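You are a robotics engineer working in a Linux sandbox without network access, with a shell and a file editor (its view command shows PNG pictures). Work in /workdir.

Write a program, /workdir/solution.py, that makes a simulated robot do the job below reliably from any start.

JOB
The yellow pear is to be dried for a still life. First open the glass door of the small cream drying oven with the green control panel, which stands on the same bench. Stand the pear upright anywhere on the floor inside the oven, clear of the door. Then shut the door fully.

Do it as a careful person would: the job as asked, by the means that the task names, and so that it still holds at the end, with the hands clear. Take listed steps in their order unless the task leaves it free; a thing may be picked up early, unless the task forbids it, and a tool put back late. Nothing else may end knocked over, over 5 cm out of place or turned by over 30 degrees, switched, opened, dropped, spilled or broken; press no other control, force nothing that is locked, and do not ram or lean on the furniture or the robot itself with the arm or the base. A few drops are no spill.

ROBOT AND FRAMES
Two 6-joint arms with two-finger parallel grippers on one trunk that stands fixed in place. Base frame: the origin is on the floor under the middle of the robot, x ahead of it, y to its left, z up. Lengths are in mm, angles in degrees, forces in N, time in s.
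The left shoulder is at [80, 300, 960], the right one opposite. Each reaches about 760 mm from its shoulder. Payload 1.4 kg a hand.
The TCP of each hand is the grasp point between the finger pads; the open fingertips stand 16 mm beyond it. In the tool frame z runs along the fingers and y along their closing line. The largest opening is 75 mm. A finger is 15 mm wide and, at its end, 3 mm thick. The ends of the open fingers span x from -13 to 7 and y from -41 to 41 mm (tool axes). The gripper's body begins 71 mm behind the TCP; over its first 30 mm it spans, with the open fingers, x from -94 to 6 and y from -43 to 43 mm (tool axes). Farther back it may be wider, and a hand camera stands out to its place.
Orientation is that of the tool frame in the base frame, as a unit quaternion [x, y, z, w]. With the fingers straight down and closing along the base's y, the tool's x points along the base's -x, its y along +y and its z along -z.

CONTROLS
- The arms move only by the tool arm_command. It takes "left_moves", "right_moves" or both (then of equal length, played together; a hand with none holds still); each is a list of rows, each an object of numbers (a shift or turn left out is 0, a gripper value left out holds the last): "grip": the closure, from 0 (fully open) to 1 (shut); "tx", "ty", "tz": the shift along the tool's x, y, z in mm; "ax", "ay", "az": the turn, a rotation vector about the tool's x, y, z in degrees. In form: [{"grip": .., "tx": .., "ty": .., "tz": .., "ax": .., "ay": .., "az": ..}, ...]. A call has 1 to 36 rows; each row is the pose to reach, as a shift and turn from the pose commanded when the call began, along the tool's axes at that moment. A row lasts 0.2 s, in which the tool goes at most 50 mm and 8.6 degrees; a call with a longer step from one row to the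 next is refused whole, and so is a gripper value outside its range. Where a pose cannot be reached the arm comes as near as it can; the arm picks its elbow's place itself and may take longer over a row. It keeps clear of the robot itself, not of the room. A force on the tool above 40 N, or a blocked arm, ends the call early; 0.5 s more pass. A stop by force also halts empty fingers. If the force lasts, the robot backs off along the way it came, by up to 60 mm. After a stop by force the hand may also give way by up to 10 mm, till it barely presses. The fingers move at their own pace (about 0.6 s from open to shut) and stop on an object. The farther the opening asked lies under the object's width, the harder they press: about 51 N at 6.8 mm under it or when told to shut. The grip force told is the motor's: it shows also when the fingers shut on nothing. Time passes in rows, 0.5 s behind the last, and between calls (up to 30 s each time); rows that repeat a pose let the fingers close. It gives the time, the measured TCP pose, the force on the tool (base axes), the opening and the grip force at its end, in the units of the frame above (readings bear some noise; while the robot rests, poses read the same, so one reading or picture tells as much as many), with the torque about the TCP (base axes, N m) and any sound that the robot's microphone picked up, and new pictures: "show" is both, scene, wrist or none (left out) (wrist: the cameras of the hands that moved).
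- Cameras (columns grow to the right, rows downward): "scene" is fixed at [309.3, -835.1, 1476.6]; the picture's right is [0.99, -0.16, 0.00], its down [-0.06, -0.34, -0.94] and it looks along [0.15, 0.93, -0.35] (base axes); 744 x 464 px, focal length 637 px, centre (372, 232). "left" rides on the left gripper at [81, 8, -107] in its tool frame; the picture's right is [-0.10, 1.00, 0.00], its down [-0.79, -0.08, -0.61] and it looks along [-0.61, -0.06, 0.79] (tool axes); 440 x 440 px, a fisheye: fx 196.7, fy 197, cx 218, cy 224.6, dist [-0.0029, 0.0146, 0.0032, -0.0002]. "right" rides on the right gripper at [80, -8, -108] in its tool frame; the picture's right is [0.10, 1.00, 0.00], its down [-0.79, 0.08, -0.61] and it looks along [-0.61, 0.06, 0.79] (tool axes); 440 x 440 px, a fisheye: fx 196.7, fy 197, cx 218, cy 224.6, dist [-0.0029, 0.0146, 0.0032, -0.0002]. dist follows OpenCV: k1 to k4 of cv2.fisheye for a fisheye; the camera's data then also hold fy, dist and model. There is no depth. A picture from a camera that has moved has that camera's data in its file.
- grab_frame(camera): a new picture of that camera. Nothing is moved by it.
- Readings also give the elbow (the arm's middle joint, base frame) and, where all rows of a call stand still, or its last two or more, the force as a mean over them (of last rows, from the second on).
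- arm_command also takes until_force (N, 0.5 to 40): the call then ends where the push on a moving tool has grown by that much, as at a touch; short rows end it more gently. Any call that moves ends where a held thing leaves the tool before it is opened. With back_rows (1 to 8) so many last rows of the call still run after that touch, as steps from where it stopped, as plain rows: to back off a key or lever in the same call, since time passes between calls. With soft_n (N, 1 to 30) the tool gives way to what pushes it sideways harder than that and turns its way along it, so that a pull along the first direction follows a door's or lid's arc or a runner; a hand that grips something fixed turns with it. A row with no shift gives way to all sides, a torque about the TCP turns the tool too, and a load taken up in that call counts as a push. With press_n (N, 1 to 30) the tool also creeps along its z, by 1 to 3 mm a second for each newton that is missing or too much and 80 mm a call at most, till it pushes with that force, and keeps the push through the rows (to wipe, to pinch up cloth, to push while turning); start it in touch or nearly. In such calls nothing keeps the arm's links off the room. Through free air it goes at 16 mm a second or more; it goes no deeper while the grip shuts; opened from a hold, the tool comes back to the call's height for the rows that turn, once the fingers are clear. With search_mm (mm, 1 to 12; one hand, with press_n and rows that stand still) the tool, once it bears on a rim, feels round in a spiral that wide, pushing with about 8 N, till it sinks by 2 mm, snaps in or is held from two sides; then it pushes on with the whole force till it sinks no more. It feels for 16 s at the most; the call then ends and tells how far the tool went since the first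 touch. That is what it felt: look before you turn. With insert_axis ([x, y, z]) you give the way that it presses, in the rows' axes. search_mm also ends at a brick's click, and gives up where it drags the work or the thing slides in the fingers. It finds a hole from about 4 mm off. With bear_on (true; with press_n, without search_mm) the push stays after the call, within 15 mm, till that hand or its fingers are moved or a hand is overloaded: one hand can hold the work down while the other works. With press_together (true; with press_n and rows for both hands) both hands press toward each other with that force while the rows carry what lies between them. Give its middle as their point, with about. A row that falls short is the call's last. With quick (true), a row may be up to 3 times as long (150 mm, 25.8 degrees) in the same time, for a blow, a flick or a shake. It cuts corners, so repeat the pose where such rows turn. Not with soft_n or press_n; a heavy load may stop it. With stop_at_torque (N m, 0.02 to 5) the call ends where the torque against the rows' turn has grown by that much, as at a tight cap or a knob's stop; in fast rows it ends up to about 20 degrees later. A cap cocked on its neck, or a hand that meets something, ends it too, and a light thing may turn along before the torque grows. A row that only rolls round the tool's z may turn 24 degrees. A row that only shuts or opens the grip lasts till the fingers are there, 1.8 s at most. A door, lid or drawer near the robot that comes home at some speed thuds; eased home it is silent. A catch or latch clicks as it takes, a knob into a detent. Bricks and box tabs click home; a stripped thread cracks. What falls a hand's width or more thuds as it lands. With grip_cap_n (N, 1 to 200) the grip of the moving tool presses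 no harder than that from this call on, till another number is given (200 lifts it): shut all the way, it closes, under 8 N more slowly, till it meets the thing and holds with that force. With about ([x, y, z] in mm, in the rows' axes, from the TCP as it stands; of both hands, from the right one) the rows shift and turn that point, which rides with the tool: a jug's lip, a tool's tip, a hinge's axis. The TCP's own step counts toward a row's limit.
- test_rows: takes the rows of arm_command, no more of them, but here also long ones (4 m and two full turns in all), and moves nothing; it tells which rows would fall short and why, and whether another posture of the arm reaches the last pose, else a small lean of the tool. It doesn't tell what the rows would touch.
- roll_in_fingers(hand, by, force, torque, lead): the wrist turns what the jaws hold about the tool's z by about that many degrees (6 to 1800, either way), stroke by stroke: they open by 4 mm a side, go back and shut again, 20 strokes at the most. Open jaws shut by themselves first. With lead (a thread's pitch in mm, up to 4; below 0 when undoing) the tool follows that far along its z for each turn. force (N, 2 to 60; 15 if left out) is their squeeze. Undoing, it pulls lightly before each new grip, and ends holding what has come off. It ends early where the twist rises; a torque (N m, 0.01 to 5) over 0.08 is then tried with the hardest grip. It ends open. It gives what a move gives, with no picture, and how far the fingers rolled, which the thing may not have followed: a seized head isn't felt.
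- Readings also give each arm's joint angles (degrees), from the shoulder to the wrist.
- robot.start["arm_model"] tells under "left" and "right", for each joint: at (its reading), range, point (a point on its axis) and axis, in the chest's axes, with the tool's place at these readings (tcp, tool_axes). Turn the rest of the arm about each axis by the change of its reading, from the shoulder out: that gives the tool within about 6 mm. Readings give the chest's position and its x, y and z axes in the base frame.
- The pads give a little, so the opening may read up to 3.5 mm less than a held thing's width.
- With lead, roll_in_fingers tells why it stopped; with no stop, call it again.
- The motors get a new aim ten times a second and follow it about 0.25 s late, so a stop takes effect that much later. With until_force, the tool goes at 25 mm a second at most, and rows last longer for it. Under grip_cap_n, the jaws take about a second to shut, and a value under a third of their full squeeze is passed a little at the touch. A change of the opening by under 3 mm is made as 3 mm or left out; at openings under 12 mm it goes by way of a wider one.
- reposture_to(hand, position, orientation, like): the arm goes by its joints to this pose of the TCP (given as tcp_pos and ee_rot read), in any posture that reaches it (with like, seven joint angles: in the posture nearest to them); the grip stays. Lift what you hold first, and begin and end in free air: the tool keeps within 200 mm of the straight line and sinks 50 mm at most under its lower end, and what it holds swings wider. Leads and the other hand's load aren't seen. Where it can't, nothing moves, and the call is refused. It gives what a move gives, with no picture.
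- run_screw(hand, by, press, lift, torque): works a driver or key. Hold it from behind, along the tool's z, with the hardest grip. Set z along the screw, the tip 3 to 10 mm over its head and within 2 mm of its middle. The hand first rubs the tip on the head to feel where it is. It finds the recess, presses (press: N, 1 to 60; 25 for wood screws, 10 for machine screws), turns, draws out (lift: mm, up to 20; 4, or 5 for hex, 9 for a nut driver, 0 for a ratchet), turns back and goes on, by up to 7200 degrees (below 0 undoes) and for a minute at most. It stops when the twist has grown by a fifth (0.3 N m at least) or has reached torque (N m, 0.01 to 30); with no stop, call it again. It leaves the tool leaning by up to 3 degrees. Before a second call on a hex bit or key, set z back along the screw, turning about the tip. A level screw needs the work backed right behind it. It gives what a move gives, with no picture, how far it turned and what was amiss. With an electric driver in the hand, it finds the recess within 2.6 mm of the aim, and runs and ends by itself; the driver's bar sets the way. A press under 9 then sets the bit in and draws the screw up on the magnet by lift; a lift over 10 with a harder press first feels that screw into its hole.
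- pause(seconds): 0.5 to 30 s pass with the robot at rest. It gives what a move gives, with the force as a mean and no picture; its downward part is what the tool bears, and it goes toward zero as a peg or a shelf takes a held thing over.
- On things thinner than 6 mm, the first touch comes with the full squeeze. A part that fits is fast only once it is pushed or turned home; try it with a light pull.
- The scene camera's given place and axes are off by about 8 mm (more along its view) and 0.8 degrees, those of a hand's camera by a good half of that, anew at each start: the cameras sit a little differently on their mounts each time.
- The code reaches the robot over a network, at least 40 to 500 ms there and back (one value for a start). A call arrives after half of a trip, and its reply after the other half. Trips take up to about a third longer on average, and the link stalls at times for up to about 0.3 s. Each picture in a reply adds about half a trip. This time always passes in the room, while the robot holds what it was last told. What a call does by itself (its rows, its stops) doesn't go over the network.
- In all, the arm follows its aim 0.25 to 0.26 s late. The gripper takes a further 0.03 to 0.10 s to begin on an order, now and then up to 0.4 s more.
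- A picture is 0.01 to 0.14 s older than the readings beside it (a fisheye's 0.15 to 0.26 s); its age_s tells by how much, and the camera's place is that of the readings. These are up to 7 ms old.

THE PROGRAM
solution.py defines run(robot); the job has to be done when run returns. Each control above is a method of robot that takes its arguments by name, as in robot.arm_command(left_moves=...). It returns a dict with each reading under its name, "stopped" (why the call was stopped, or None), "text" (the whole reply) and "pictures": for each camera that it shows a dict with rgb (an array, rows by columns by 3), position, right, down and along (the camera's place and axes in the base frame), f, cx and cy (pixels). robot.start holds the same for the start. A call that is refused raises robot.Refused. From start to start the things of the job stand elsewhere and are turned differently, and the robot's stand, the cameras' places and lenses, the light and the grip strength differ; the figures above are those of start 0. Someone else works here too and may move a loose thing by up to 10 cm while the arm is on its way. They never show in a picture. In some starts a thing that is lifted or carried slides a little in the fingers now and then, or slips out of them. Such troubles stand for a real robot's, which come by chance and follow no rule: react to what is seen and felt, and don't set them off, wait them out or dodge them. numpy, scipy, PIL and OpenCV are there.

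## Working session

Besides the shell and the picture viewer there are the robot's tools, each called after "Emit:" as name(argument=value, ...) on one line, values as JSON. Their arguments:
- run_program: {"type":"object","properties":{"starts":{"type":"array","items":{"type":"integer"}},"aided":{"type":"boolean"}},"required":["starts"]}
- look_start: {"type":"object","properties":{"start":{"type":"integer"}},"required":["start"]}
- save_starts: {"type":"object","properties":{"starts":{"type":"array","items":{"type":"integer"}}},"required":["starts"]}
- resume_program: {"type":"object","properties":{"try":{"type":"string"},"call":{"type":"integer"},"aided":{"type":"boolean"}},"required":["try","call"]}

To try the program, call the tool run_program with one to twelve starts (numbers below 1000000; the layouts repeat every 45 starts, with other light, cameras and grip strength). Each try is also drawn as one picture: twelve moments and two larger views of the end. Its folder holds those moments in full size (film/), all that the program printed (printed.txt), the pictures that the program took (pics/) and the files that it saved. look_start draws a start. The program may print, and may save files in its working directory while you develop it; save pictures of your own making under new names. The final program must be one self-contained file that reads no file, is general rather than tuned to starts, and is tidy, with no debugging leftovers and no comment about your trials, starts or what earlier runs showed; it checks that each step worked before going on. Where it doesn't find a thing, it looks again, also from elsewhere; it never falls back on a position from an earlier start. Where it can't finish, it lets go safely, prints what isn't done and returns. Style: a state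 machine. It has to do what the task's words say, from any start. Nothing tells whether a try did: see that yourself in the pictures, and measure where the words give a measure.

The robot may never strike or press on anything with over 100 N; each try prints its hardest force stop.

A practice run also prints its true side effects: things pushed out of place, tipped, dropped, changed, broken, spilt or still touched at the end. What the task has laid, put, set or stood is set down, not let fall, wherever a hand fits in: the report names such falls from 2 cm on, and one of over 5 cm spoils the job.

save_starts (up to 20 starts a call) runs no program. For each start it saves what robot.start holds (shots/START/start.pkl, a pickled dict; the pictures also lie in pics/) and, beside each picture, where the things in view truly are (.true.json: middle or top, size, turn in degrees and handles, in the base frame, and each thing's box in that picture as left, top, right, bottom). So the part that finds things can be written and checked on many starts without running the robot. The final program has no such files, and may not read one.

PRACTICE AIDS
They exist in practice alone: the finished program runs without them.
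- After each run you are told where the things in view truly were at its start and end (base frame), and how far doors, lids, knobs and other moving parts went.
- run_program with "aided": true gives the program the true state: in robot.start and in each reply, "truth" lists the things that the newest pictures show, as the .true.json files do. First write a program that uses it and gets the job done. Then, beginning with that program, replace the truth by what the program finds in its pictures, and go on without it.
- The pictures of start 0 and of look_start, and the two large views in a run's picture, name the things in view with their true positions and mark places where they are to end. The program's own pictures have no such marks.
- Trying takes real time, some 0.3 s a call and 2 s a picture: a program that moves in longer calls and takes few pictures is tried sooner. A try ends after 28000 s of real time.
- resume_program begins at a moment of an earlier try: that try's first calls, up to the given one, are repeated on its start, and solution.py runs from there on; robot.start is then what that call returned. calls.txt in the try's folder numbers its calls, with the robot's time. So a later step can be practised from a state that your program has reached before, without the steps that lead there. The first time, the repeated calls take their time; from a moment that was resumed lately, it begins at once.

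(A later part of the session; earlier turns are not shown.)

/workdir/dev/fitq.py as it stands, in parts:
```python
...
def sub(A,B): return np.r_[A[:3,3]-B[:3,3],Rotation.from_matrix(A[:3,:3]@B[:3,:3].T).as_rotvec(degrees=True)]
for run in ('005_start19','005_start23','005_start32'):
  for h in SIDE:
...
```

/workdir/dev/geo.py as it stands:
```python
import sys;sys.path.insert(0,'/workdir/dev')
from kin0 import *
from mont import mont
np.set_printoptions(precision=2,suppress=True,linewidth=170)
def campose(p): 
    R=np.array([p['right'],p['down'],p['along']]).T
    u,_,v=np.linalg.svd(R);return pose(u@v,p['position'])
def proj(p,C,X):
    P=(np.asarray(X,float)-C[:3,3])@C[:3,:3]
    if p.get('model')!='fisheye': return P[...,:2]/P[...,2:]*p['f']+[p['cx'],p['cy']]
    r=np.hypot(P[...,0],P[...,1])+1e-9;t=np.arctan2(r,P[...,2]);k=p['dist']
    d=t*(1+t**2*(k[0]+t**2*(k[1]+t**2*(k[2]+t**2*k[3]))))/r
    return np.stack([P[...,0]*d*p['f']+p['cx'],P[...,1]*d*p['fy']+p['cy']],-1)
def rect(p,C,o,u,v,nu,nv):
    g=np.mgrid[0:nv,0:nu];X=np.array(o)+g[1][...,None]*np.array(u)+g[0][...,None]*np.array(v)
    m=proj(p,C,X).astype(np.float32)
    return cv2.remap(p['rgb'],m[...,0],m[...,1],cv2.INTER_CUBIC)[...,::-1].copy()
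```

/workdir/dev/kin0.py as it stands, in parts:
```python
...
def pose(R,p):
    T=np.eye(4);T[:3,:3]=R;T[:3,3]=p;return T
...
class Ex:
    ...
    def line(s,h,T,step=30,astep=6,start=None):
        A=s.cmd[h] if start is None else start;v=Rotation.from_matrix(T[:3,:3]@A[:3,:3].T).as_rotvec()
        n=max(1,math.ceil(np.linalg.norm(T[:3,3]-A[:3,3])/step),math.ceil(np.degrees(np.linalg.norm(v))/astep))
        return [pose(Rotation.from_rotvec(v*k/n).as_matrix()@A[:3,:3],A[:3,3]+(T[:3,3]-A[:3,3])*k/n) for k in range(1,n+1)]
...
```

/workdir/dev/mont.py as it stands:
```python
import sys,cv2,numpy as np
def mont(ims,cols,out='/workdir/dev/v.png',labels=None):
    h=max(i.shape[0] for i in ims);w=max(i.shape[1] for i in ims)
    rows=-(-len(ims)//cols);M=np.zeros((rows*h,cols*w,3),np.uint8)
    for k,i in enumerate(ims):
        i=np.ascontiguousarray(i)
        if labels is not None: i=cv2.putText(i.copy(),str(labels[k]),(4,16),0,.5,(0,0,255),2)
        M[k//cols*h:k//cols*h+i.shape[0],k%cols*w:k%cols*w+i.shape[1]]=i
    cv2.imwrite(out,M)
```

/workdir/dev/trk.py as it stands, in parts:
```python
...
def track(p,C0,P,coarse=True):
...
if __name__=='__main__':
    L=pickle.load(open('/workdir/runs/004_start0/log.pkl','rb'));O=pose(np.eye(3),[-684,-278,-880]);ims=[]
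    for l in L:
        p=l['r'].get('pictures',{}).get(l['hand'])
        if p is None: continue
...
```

View /workdir/dev/v.png

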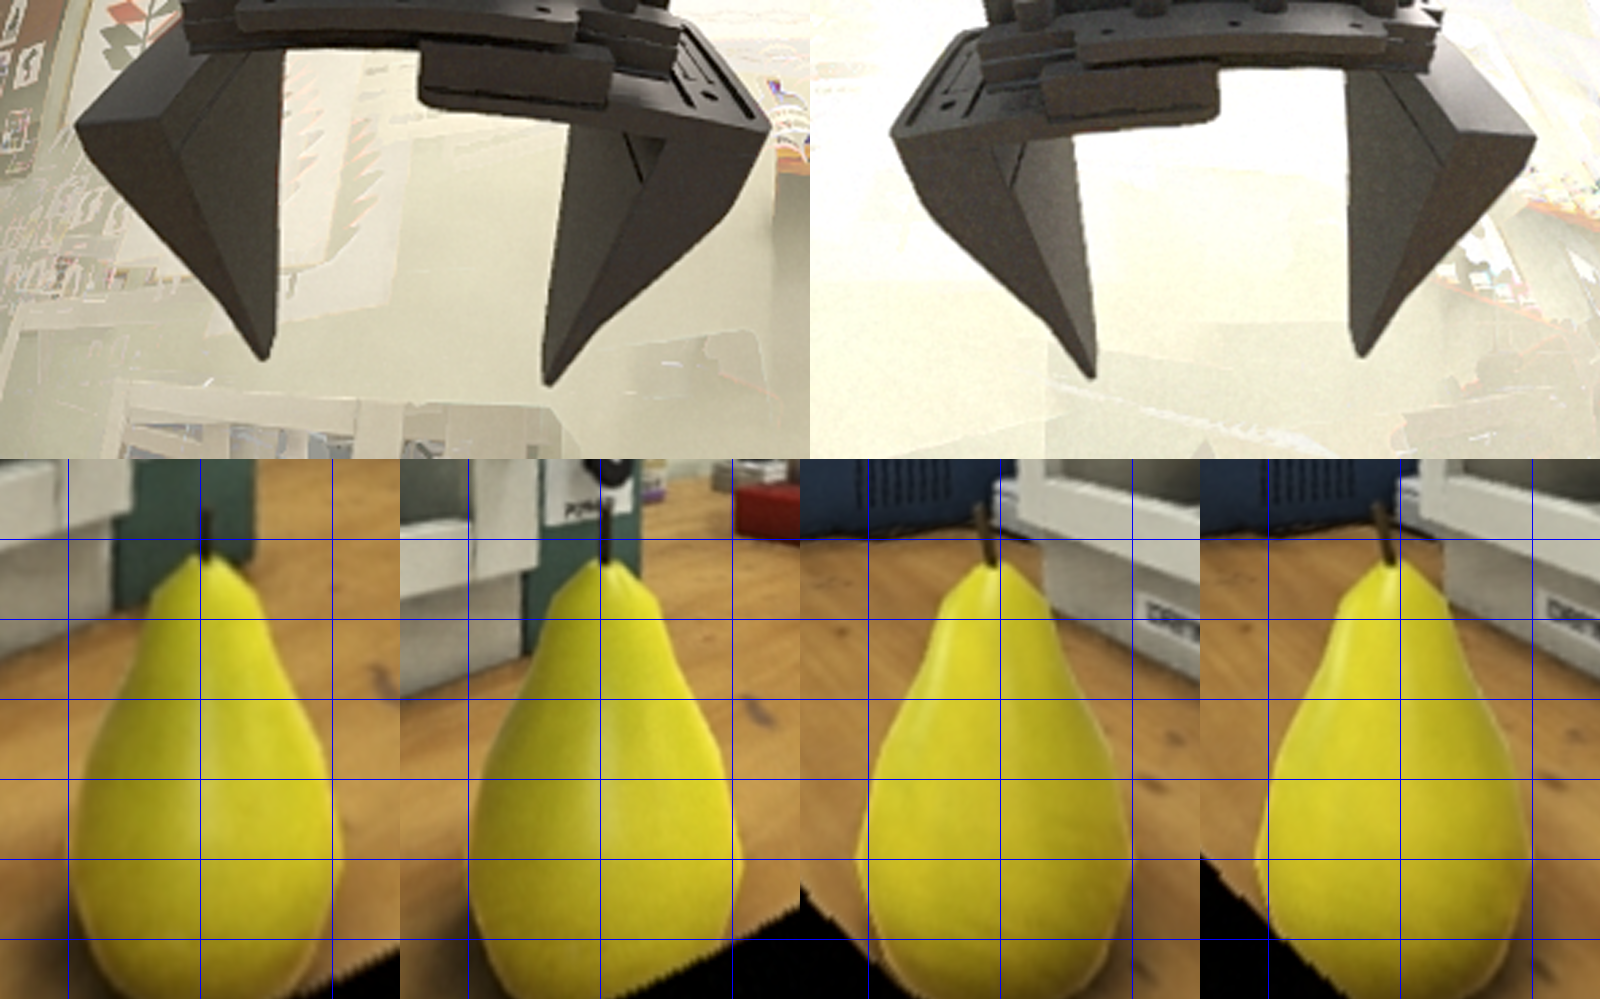

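```bash
cd /workdir/dev; python3 - <<'E'
from trk import *
P,V=pickle.load(open('ba2.pkl','rb'))
L=pickle.load(open('/workdir/runs/004_start0/log.pkl','rb'));print(L[0]['r']['text'][:300]);print([k for k in L[0]['r']])
O=pose(np.eye(3),[-684,-278,-880])
def grid(im,o,u,v,step,a,b):
    for k in range(-2000,2000,step):
        x=int((k-o[a])/u);y=int((k-o[b])/v)
        if 0<=x<im.shape[1]: cv2.line(im,(x,0),(x,im.shape[0]),(255,0,0),1);cv2.putText(im,str(k),(x+1,10),0,.35,(0,0,255))
        if 0<=y<im.shape[0]: cv2.line(im,(0,y),(im.shape[1],y),(255,0,0),1);cv2.putText(im,str(k),(1,y-1),0,.35,(0,0,255))
    return im
ims=[]
l=[l for l in L if l['tag']=='v6'][0];p=l['r']['pictures']['left'];C,d,m=track(p,O@campose(p),P)
ims.append(grid(rect(p,C,(100,450,0),(0,-2,0),(-2,0,0),520,260),(100,450,0),-2,-2,100,1,0))
v=[v for v in V if v['tag']=='r0'][0]
ims.append(grid(rect(v['p'],v['C'],(100,0,0),(0,-2,0),(-2,0,0),520,260),(100,0,0),-2,-2,100,1,0))
v=[v for v in V if v['tag']=='r5'][0]
ims.append(grid(rect(v['p'],v['C'],(-80,-296,250),(.5,0,0),(0,0,-.6),240,260),(-80,-296,250),.5,-.6,20,0,2))
st=pickle.load(open('../shots/6/start.pkl','rb'));p=st['pictures']['scene']
ims.append(grid(rect(p,campose(p),(300,520,893),(0,-2,0),(-2,0,0),520,260),(300,520,0),-2,-2,100,1,0))
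st=pickle.load(open('../shots/21/start.pkl','rb'));p=st['pictures']['scene']
ims.append(grid(rect(p,campose(p),(60,-500,1300),(0,2,0),(0,0,-2),520,260),(60,-500,1300),2,-2,100,1,2))
v=[v for v in V if v['tag']=='l2'][0]
ims.append(grid(rect(v['p'],v['C'],(-80,-296,250),(.5,0,0),(0,0,-.6),240,260),(-80,-296,250),.5,-.6,20,0,2))
mont(ims,3)
E
```

```text
clock: 2.0
left_tcp_pos: [317.5, 301.3, 1066.8]
left_ee_rot: [0.0, 0.997, 0.002, 0.079]
left_ft_force: [-2.7, -1.5, -1.9]
left_wrist_torque: [0.02, -0.04, 0.0]
left_gripper_width: 75.0
left_gripper_force: 0.0
left_joint angles: [-0.1, 1.3, 0.0, 82.3, 87.3, 90.2, -0.2]
left_elbow: [85.9, 300.1, 1224.
['stopped', 'text', 'clock', 'left_tcp_pos', 'left_ee_rot', 'left_ft_force', 'left_wrist_torque', 'left_gripper_width', 'left_gripper_force', 'left_joint angles', 'left_elbow', 'left hand out of reach, approached as far as the arm can', 'right_tcp_pos', 'right_ee_rot', 'right_ft_force', 'right_wrist_torque', 'right_gripper_width', 'right_gripper_force', 'right_joint angles', 'right_elbow', "left joints allow a turn about the tool's z of", 'chest position', 'chest axes', 'truth', 'pictures']
```

View /workdir/dev/v.png

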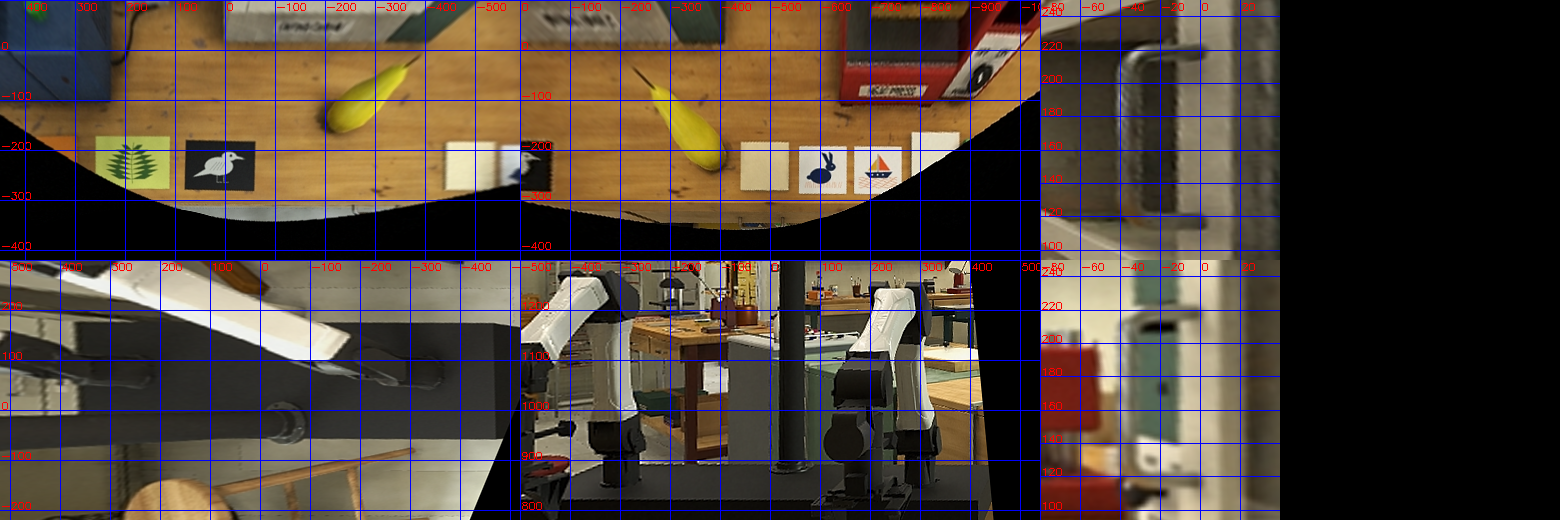

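```bash
mkdir -p /workdir/src; cd /workdir/src; cat > 10_geometry.py <<'E'
import cv2
import numpy as np
from scipy.ndimage import map_coordinates
from scipy.optimize import least_squares
from scipy.sparse.csgraph import dijkstra
from scipy.spatial.transform import Rotation

X_AXIS, Y_AXIS, Z_AXIS = np.eye(3)


# ------------------------------------------------------------------ geometry

def turn(axis, degrees):
    """Rotation matrices about the axis "x", "y" or "z"."""
    angle = np.radians(degrees)
    k = "xyz".index(axis)
    i, j = (k + 1) % 3, (k + 2) % 3
    rotation = np.zeros(np.shape(angle) + (3, 3))
    rotation[..., k, k] = 1
    rotation[..., i, i] = rotation[..., j, j] = np.cos(angle)
    rotation[..., j, i], rotation[..., i, j] = np.sin(angle), -np.sin(angle)
    return rotation


def pose(rotation=np.eye(3), position=(0, 0, 0)):
    shape = np.broadcast_shapes(np.shape(rotation)[:-2], np.shape(position)[:-1])
    result = np.zeros(shape + (4, 4))
    result[..., :3, :3], result[..., :3, 3], result[..., 3, 3] = rotation, position, 1
    return result


def inverse(frame):
    return np.linalg.inv(frame)


def carry(frame, points):
    """Points given in a frame, expressed in the frame's parent."""
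    points = np.asarray(points, float)
    if points.ndim == 1:
        return frame[..., :3, :3] @ points + frame[..., :3, 3]
    return points @ np.swapaxes(frame[..., :3, :3], -1, -2) + frame[..., None, :3, 3]


def shifted(frame, shift):
    return pose(frame[..., :3, :3], frame[..., :3, 3] + shift)


def nudged(frame, step):
    """The frame shifted by step[:3] and turned by step[3:], along its parent's axes."""
    rotation = Rotation.from_rotvec(step[3:], degrees=True).as_matrix()
    return pose(rotation @ frame[:3, :3], frame[:3, 3] + step[:3])


def difference(a, b):
    """The step that nudges frame b to frame a."""
    rotation = Rotation.from_matrix(a[..., :3, :3] @ np.swapaxes(b[..., :3, :3], -1, -2))
    return np.concatenate([a[..., :3, 3] - b[..., :3, 3], rotation.as_rotvec(degrees=True)], -1)


def norm(vectors):
    return np.linalg.norm(vectors, axis=-1)


def unit(vectors):
    return vectors / (norm(vectors)[..., None] + 1e-9)


def bearing(vector):
    return np.degrees(np.arctan2(vector[..., 1], vector[..., 0]))


def pointing(yaw, pitch, roll=0.0):
    """Tool orientation: fingers toward yaw, sloping down by pitch, camera underneath."""
    return turn("z", yaw) @ turn("y", 90 + np.asarray(pitch)) @ turn("z", roll)


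def straight(*frames):
    """Closely spaced poses along straight lines through the frames."""
    poses = [frames[0]]
    for a, b in zip(frames, frames[1:]):
        step = difference(b, a)
        count = int(max(norm(step[:3]) / 10, norm(step[3:]) / 3)) + 1
        poses += [nudged(a, step * k / count) for k in range(1, count + 1)]
    return np.array(poses)


def grid(*axes):
    """All combinations of the values, as one flat array for each axis."""
    return [values.ravel() for values in np.meshgrid(*axes, indexing="ij")]


# ---------------------------------------------------------------- kinematics

MIRROR = {"left": -1, "right": 1}
ARM_FOOT = {"left": np.array([60.0, 300, 960]), "right": np.array([60.0, -300, 960])}
SHOULDER_OFFSET, UPPER_ARM, FOREARM, WRIST_LINK = 20.0, 264.0, (-60.0, 0, 245.0), 74.0
WRIST_TO_TCP = np.array([44.0, 0, 166.3])
JOINT_LOW = np.array([-140.0, -85, 18, -86, 5, -115])
JOINT_HIGH = np.array([140.0, 115, 172, 86, 175, 115])
FULL_OPENING = 75.0


def link_frames(hand, joints):
    """Base-frame poses of upper arm, forearm, wrist link and tool."""
    side, q = MIRROR[hand], np.moveaxis(joints, -1, 0)
    foot = pose(turn("z", side * q[0]), ARM_FOOT[hand])
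    upper = foot @ pose(turn("y", q[1]), SHOULDER_OFFSET * X_AXIS)
    fore = upper @ pose(turn("y", q[2]), UPPER_ARM * Z_AXIS)
    wrist = fore @ pose(turn("y", q[3]), FOREARM)
    flange = wrist @ pose(turn("x", side * (q[4] - 90)) @ turn("z", side * q[5]), WRIST_LINK * Z_AXIS)
    return upper, fore, wrist, flange @ pose(position=WRIST_TO_TCP)


def forward(hand, joints):
    return link_frames(hand, joints)[-1]


def solve_joints(hand, tool):
    """Elbow-up joint angles for base-frame tool poses; NaN where they are too far."""
    side = MIRROR[hand]
    wrist = carry(tool, -WRIST_TO_TCP) - ARM_FOOT[hand]
    heading = bearing(wrist)
    local = turn("z", -heading) @ tool[..., :3, :3]
    slope = (np.degrees(np.arctan2(local[..., 0, 2], local[..., 2, 2])) + 60) % 360 - 60
    swivel = -np.degrees(np.arcsin(local[..., 1, 2].clip(-1, 1)))
    roll = bearing((turn("x", -swivel) @ turn("y", -slope) @ local)[..., 0])
    out = norm(wrist[..., :2]) - SHOULDER_OFFSET - WRIST_LINK * np.sin(np.radians(slope))
    up = wrist[..., 2] - WRIST_LINK * np.cos(np.radians(slope))
    fore = norm(FOREARM)
    cosine = (out ** 2 + up ** 2 - UPPER_ARM ** 2 - fore ** 2) / (2 * UPPER_ARM * fore)
    bend = np.arccos(np.where(abs(cosine) <= 1, cosine, np.nan))
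    shoulder = np.degrees(np.arctan2(out, up)
                          - np.arctan2(fore * np.sin(bend), UPPER_ARM + fore * np.cos(bend)))
    elbow = np.degrees(bend + np.arctan2(-FOREARM[0], FOREARM[2]))
    return np.stack([side * heading, shoulder, elbow, slope - shoulder - elbow,
                     90 + side * swivel, side * roll], -1)
E
cat > 20_picture.py <<'E'


# ------------------------------------------------------------------ pictures

BRIGHT, WARM, YELLOW = range(3)


class Picture:
    """A camera's picture, its lens, and the colour measures in which edges are sought."""

    def __init__(self, data):
        self.fisheye = data.get("model") == "fisheye"
        self.focal = np.array([data["f"], data.get("fy", data["f"])])
        self.centre = np.array([data["cx"], data["cy"]])
        self.distortion = np.r_[1, data["dist"]][::-1] if self.fisheye else None
        axes = np.array([data["right"], data["down"], data["along"]]).T
        self.given_pose = pose(Rotation.from_matrix(axes).as_matrix(), data["position"])
        self.rgb = cv2.GaussianBlur(data["rgb"].astype(np.float32), (0, 0), 0.7)
        red, green, blue = np.moveaxis(self.rgb, 2, 0)
        grey = self.rgb.mean(2)
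        self.level = grey[grey > 20].mean()
        yellow = green - 0.5 * red - 0.65 * blue
        self.measures = np.array([grey / (0.3 * self.level), (red - blue) / (0.36 * grey + 4),
                                  yellow / (0.2 * self.level)])
        self.pear_coloured = (yellow > 0.17 * green + 3) & (blue < 0.45 * green) & (green < 1.15 * red)
        self.panel_coloured = (green > 1.15 * red + 2) & (blue > 0.98 * red) & (green > 0.95 * blue)
        self.outside = np.zeros(grey.shape, bool)
        if self.fisheye:
            count, regions = cv2.connectedComponents((self.rgb.max(2) < 12).astype(np.uint8))
            corners = regions[[0, 0, -1, -1], [0, -1, 0, -1]]
            self.outside = grown(np.isin(regions, corners[corners > 0]), 3)

    def project(self, camera, points):
        local = (points - camera[:3, 3]) @ camera[:3, :3]
        if not self.fisheye:
            return local[..., :2] / np.maximum(local[..., 2:], 1) * self.focal + self.centre
        angle = np.arctan2(norm(local[..., :2]), local[..., 2])
        radius = angle * np.polyval(self.distortion, angle ** 2)
        return unit(local[..., :2]) * radius[..., None] * self.focal + self.centre

    def rays(self, camera, pixels):
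        flat = (np.asarray(pixels, float) - self.centre) / self.focal
        radius = norm(flat)
        angle = radius if self.fisheye else np.arctan(radius)
        for _ in range(4 * self.fisheye):
            angle = radius / np.polyval(self.distortion, angle ** 2)
        local = np.concatenate([unit(flat) * np.sin(angle)[..., None], np.cos(angle)[..., None]], -1)
        return local @ camera[:3, :3].T

    def find_edges(self, pixels, normals, measures, reach, hidden):
        """Where each measure rises along the normal, near the pixel; and which were found."""
        steps = np.arange(-reach - 1, reach + 1.1, 0.5)
        across = pixels[:, None] + normals[:, None] * steps[:, None]
        spots = across[:, :, None] + (normals[:, ::-1] * [1, -1])[:, None, None] * [[-1.5], [0], [1.5]]
        layer = np.broadcast_to(np.reshape(measures, (-1, 1, 1)), spots.shape[:3])
        values = map_coordinates(self.measures, [layer, spots[..., 1], spots[..., 0]],
                                 order=1, mode="nearest").mean(2)
        rise, steps = values[:, 4:] - values[:, :-4], steps[2:-2]
        rise[lookup(hidden, across[:, 2:-2], True)] = 0
        before, here, after = rise[:, :-2], rise[:, 1:-1], rise[:, 2:]
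        peak = (here > before) & (here >= after) & (before > 0) & (after > 0)
        merit = peak * here / (1 + abs(here)) * np.exp(-0.5 * (steps[1:-1] / reach) ** 2)
        best = np.arange(len(pixels)), merit.argmax(1)
        curvature = np.minimum(before[best] - 2 * here[best] + after[best], -1e-6)
        found = merit[best] > 0.13
        offset = found * (steps[1:-1][best[1]] + 0.25 * (before[best] - after[best]) / curvature)
        return pixels + normals * offset[:, None], found

    def slopes(self, blur, hidden):
        """Blurred gradients of the measures, for matching from far off."""
        smooth = np.array([cv2.GaussianBlur(layer, (0, 0), blur) for layer in self.measures])
        gradient = np.stack(np.gradient(smooth, axis=(2, 1)), -1)
        return 2 * blur * gradient * ~hidden[..., None]


def grown(mask, pixels):
    disc = cv2.getStructuringElement(cv2.MORPH_ELLIPSE, (2 * pixels + 1,) * 2)
    return cv2.dilate(mask.astype(np.uint8), disc) > 0


def lookup(mask, pixels, beyond):
    return map_coordinates(mask.view(np.uint8), [pixels[..., 1], pixels[..., 0]], order=0, cval=beyond) > 0


def blobs(mask, least):
    """The connected parts of a mask with at least so many pixels, largest first."""
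    count, regions, stats, _ = cv2.connectedComponentsWithStats(mask.astype(np.uint8))
    areas = stats[:, cv2.CC_STAT_AREA]
    return [regions == k for k in sorted(range(1, count), key=lambda k: -areas[k]) if areas[k] >= least]


class Edges:
    """Points on a thing's edges, each with the edge's direction, the side toward
    which a colour measure rises, and that measure."""

    def __init__(self, lines):
        rows = [[*(np.multiply(a, 1 - t) + np.multiply(b, t)), *unit(np.subtract(b, a)), *rising, measure]
                for a, b, rising, measure, count in lines for t in (np.arange(count) + 1) / (count + 1)]
        self.points, self.along, self.rising, measures = np.split(np.array(rows, float), [3, 6, 9], 1)
        self.measures = measures[:, 0].astype(int)

    def seen(self, picture, camera):
        pixels = picture.project(camera, self.points)
        normals = unit(picture.project(camera, self.points + self.along) - pixels)[:, ::-1] * [1, -1]
        side = ((picture.project(camera, self.points + self.rising) - pixels) * normals).sum(1)
        return pixels, normals * np.sign(side)[:, None]

    def agreement(self, picture, camera, slopes, shifts):
        """How well the edges lie on the picture's gradients, for each shift in pixels."""
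        pixels, normals = self.seen(picture, camera)
        spots = (pixels + shifts[:, None]).round().astype(int).clip(0, np.array(slopes.shape[2:0:-1]) - 1)
        return np.tanh((slopes[self.measures, spots[..., 1], spots[..., 0]] * normals).sum(-1))

    def fit(self, picture, camera, spread, hidden, step):
        """Refines a step away from the expected camera pose, whose covariance is spread.
        Returns the step, the information that the picture gave on it, the number
        of edge points that agree and their share among those in sight."""
        prior = np.linalg.cholesky(np.linalg.inv(spread)).T
        for reach in (6, 4, 3, 2, 2):
            pixels, normals = self.seen(picture, nudged(camera, step))
            targets, found = picture.find_edges(pixels, normals, self.measures, reach, hidden)

            def misses(trial):
                return ((picture.project(nudged(camera, trial), self.points) - targets) * normals).sum(1)

            for _ in range(3):
                miss = misses(step)
                slope = np.array([misses(step + 0.01 * e) - miss for e in np.eye(6)]).T / 0.01
                weight = found / (1 + (miss / (reach / 3)) ** 2)
                information = slope.T @ (slope * weight[:, None])
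                step = step - np.linalg.solve(information + prior.T @ prior,
                                              slope.T @ (weight * miss) + prior.T @ prior @ step)
        agreeing = (found & (abs(misses(step)) < 1.2)).sum()
        return step, information, agreeing, agreeing / max((~lookup(hidden, pixels, True)).sum(), 1)
E
cd ../dev; cat > fing.py <<'E'
import pickle,sys
for f in ('10_geometry','20_picture'): exec(open(f'/workdir/src/{f}.py').read())
np.set_printoptions(precision=1,suppress=True,linewidth=170)
from mont import mont
P,V=pickle.load(open('ba2.pkl','rb'))
def rd(r,h): return pose(Rotation.from_quat(r[h+'_ee_rot']).as_matrix(),r[h+'_tcp_pos'])
W=[v for v in V if v['run']=='005_start19' and v['h']=='right']
mx=Picture({**W[0]['p'],'rgb':np.max([v['p']['rgb'] for v in W],0)});M0=inverse(W[0]['T'])@Picture(W[0]['p']).given_pose
un=lambda u:439-((np.array(u,float)+.5)/2.7-.5+[70,100])
g=mx.rgb.mean(2)
# pixel polylines (flipped, enlarged view)
inner=[[(274,335),(278,250),(281,150),(284,60)],[(543,365),(552,280),(562,200),(570,130)]]
outer=[[(255,352),(205,280),(150,217),(90,155)],[(556,380),(602,325),(670,265),(730,208),(762,150)]]
tips=[(263,360),(549,386)]
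def snap(pl,sgn):
    u=un(pl);t=unit(np.gradient(u,axis=0));n=t[:,::-1]*[1,-1];n*=np.sign(n[:,:1])*sgn
    q,ok=mx.find_edges(u,n,np.zeros(len(u),int),2,np.zeros_like(g,bool));return q
inner=[snap(inner[0],-1),snap(inner[1],1)];outer=[snap(outer[0],1),snap(outer[1],-1)]
def model(M):
    c=M[:3,3];lines=[];tab=[]
    for k,s in enumerate((1,-1)):
        r=mx.rays(M,inner[k]);I=c+r*((s*37.5-c[1])/r[:,1])[:,None]
        r=mx.rays(M,outer[k]);O=c+r*((7-c[0])/r[:,0])[:,None]
        r=mx.rays(M,un(tips[k]));T=c+r*(16-c[2])/r[2]
        tab.append((I,O,T))
    return tab
def edges(tab,m):
    L=[];f=np.array([1,m,1])
    for (I,O,T),s in zip(tab,(1,-1)):
        for a,b in zip(I,I[1:]):L.append((a*f,b*f,-s*m*Y_AXIS,0,5))
        for a,b in zip(O,O[1:]):L.append((a*f,b*f,s*m*Y_AXIS,0,5))
    return Edges(L)
S=[pickle.load(open(f'../shots/{s}/start.pkl','rb')) for s in range(45)]
M=M0.copy();spread=np.diag([7,5,8,.5,.5,.5])**2
sh=np.array(grid(np.arange(-16,17,2),np.arange(-16,17,2))).T
for it in range(3):
    tab=model(M);D={'left':[],'right':[]}
    for st in S:
        for h in D:
            p=Picture(st['pictures'][h]);Mn=inverse(rd(st,h))@p.given_pose;E=edges(tab,MIRROR[h]);sl=p.slopes(2,p.outside);best=(-9,)
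            for a in range(-16,17,4):
                d=np.r_[Mn[:3,2]*a,0,0,0];sc=E.agreement(p,nudged(Mn,d),sl,sh).mean(1)
                if sc.max()>best[0]: best=(sc.max(),d-np.r_[Mn[:3,:2]@sh[sc.argmax()]*.6,0,0,0])
            d,I,n,fr=E.fit(p,Mn,spread,p.outside,best[1])
            if fr>.6:D[h].append(np.r_[d[:3]@Mn[:3,:3],d[3:]@Mn[:3,:3],fr,Mn[:3,3]])
    for h in D: A=np.array(D[h]);print(h,len(A),'mean',A.mean(0),'sd',A.std(0))
    m=np.vstack([np.array(D['right']),np.array(D['left'])*[-1,1,1,1,-1,-1,1,1,1,1]]).mean(0)
    print('shift',m[:6],*[x.round(1).tolist() for t in tab for x in t],sep='\n' if it==2 else ' ') if it==2 else None
    M=nudged(M,-np.r_[M[:3,:3]@m[:3],M[:3,:3]@m[3:6]])
print(difference(M,M0))
E
python3 fing.py
```

```text
left 45 mean [  -1.4   -0.2   -3.4    0.2   -0.2   -0.3    0.8   79.8    7.8 -108.9] sd [2.4 3.2 5.4 0.1 0.1 0.2 0.  0.6 0.6 0.3]
right 45 mean [   1.2   -0.1   -3.3    0.2    0.3    0.5    0.9   79.7   -7.8 -107.8] sd [2.3 2.3 5.5 0.1 0.1 0.2 0.  0.8 0.9 0.1]
left 45 mean [   0.1    0.4   -0.1    0.2   -0.    -0.     0.9   79.8    7.8 -108.9] sd [2.5 3.1 5.2 0.1 0.1 0.2 0.  0.6 0.6 0.3]
right 45 mean [  -0.3    0.4   -0.     0.2    0.2    0.2    0.9   79.7   -7.8 -107.8] sd [2.4 2.3 5.4 0.1 0.1 0.2 0.  0.8 0.9 0.1]
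left 45 mean [   0.1    0.2   -0.1    0.2   -0.     0.1    0.9   79.8    7.8 -108.9] sd [2.5 3.1 5.2 0.1 0.1 0.2 0.1 0.6 0.6 0.3]
right 45 mean [  -0.3    0.3    0.     0.1    0.2    0.1    0.9   79.7   -7.8 -107.8] sd [2.4 2.3 5.4 0.1 0.1 0.2 0.  0.8 0.9 0.1]
shift
[-0.2  0.3 -0.   0.1  0.1  0. ]
[[-3.2, 37.5, 15.8], [-20.1, 37.5, -1.5], [-35.0, 37.5, -25.2], [-48.7, 37.5, -45.7]]
[[7.0, 40.0, 10.4], [7.0, 45.3, -18.7], [7.0, 52.8, -38.0], [7.0, 62.3, -53.9]]
[5.4, 38.9, 16.0]
[[-0.5, -37.5, 14.7], [-17.6, -37.5, -1.0], [-29.0, -37.5, -19.8], [-38.3, -37.5, -35.6]]
[[7.0, -40.5, 10.3], [7.0, -45.3, -14.5], [7.0, -54.1, -35.4], [7.0, -60.2, -52.0], [7.0, -60.3, -65.6]]
[5.4, -39.9, 16.0]
[-1.8 -0.8  3.1  0.6 -0.6 -0.2]
```

```bash
cd /workdir/dev; cat > pearfit.py <<'E'
import pickle,sys
for f in ('10_geometry','20_picture'): exec(open(f'/workdir/src/{f}.py').read())
np.set_printoptions(precision=1,suppress=True,linewidth=170)
from mont import mont
import trk
P,V=pickle.load(open('ba2.pkl','rb'))
pos={'005_start19':(471,-109),'005_start23':(429,-93),'005_start32':(462,-101),'0':(546,50)}
for l in pickle.load(open('/workdir/runs/004_start0/log.pkl','rb')):
    p=l['r'].get('pictures',{}).get(l['hand'])
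    if p is not None: V.append(dict(run='0',tag=l['tag'],p=p,C=trk.track(p,pose(position=[-684,-278,-880])@trk.campose(p),P)[0]))
def outline(pic,blob,hidden):
    c=max(cv2.findContours(blob.astype(np.uint8),cv2.RETR_EXTERNAL,cv2.CHAIN_APPROX_NONE)[0],key=len)[:,0].astype(float)
    t=unit(np.roll(c,-3,0)-np.roll(c,3,0));n=t[:,::-1]*[1,-1]
    k=slice(None,None,max(1,len(c)//80))
    q,ok=pic.find_edges(c[k],n[k],np.full(len(c[k]),YELLOW),2,hidden);return q[ok],ok.mean()
def gap(prof,o,r):
    t=((np.array([0,0,45])-o)*r).sum(1)[:,None]+np.arange(-44,45,4.)
    X=o+r[:,None]*t[...,None];Q=np.stack([norm(X[...,:2]),X[...,2]],-1)
    a,e=prof[:-1],np.diff(prof,axis=0);w=Q[...,None,:]-a
    d=norm(w-e*((w*e).sum(-1)/(e*e).sum(-1)).clip(0,1)[...,None]).min(-1)
    ins=Q[...,0]<np.interp(Q[...,1],prof[1:-1,1],prof[1:-1,0],left=-1,right=-1)
    return np.where(ins,-d,d).min(1)
D=[];ims=[]
for v in V:
    pic=Picture(v['p']);c=np.r_[np.subtract(pos[v['run']],(684,278)),0];u=pic.project(v['C'],c+[0,0,35])
    B=[b for b in blobs(pic.pear_coloured,80) if lookup(b,u[None],False)[0]]
    if not B or B[0].sum()<700: continue
    q,fr=outline(pic,B[0],pic.outside)
    if fr<.7: continue
    D.append((v['C'][:3,3]-c,pic.rays(v['C'],q)))
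    im=pic.rgb[...,::-1].astype(np.uint8).copy();im[q[:,1].round().astype(int),q[:,0].round().astype(int)]=(0,0,255)
    x,y=u.astype(int).clip(60,380);ims.append(im[y-60:y+60,x-60:x+60][::-1,::-1])
Z=[0,4,10,17,24,32,42,52,62,72,84,94.]
def prof(x): z=Z[:-1]+[x[-1]];return np.array([(0,0),*zip(x[:-1],z),(0,x[-1])])
x0=[14,22,28,31.5,33,32.5,30,26,21,16,13,4,95]
f=lambda x:np.concatenate([gap(prof(x[:13]),o+x[13+3*i:16+3*i],r) for i,(o,r) in enumerate(D)]+[x[13:]/1.,(x[:13]-x0)/5])
r=least_squares(f,np.r_[x0,np.zeros(3*len(D))],loss='soft_l1',f_scale=.5,diff_step=None,max_nfev=12)
print(len(D),prof(r.x[:13]).T,np.median(abs(r.fun)));print(r.x[13:].reshape(-1,3).mean(0),r.x[13:].reshape(-1,3).std(0))
mont(ims,12)
E
time python3 pearfit.py
```

```text
15 [[ 0.   11.51 24.48 27.8  31.15 32.95 31.66 29.8  25.85 20.64 16.83 13.    4.9   0.  ]
 [ 0.    0.    4.   10.   17.   24.   32.   42.   52.   62.   72.   84.   92.92 92.92]] 0.20339512568714951
[ 2.01  0.92 -0.14] [0.86 1.56 0.96]
real	0m15.706s
user	0m16.756s
sys	0m0.116s
```

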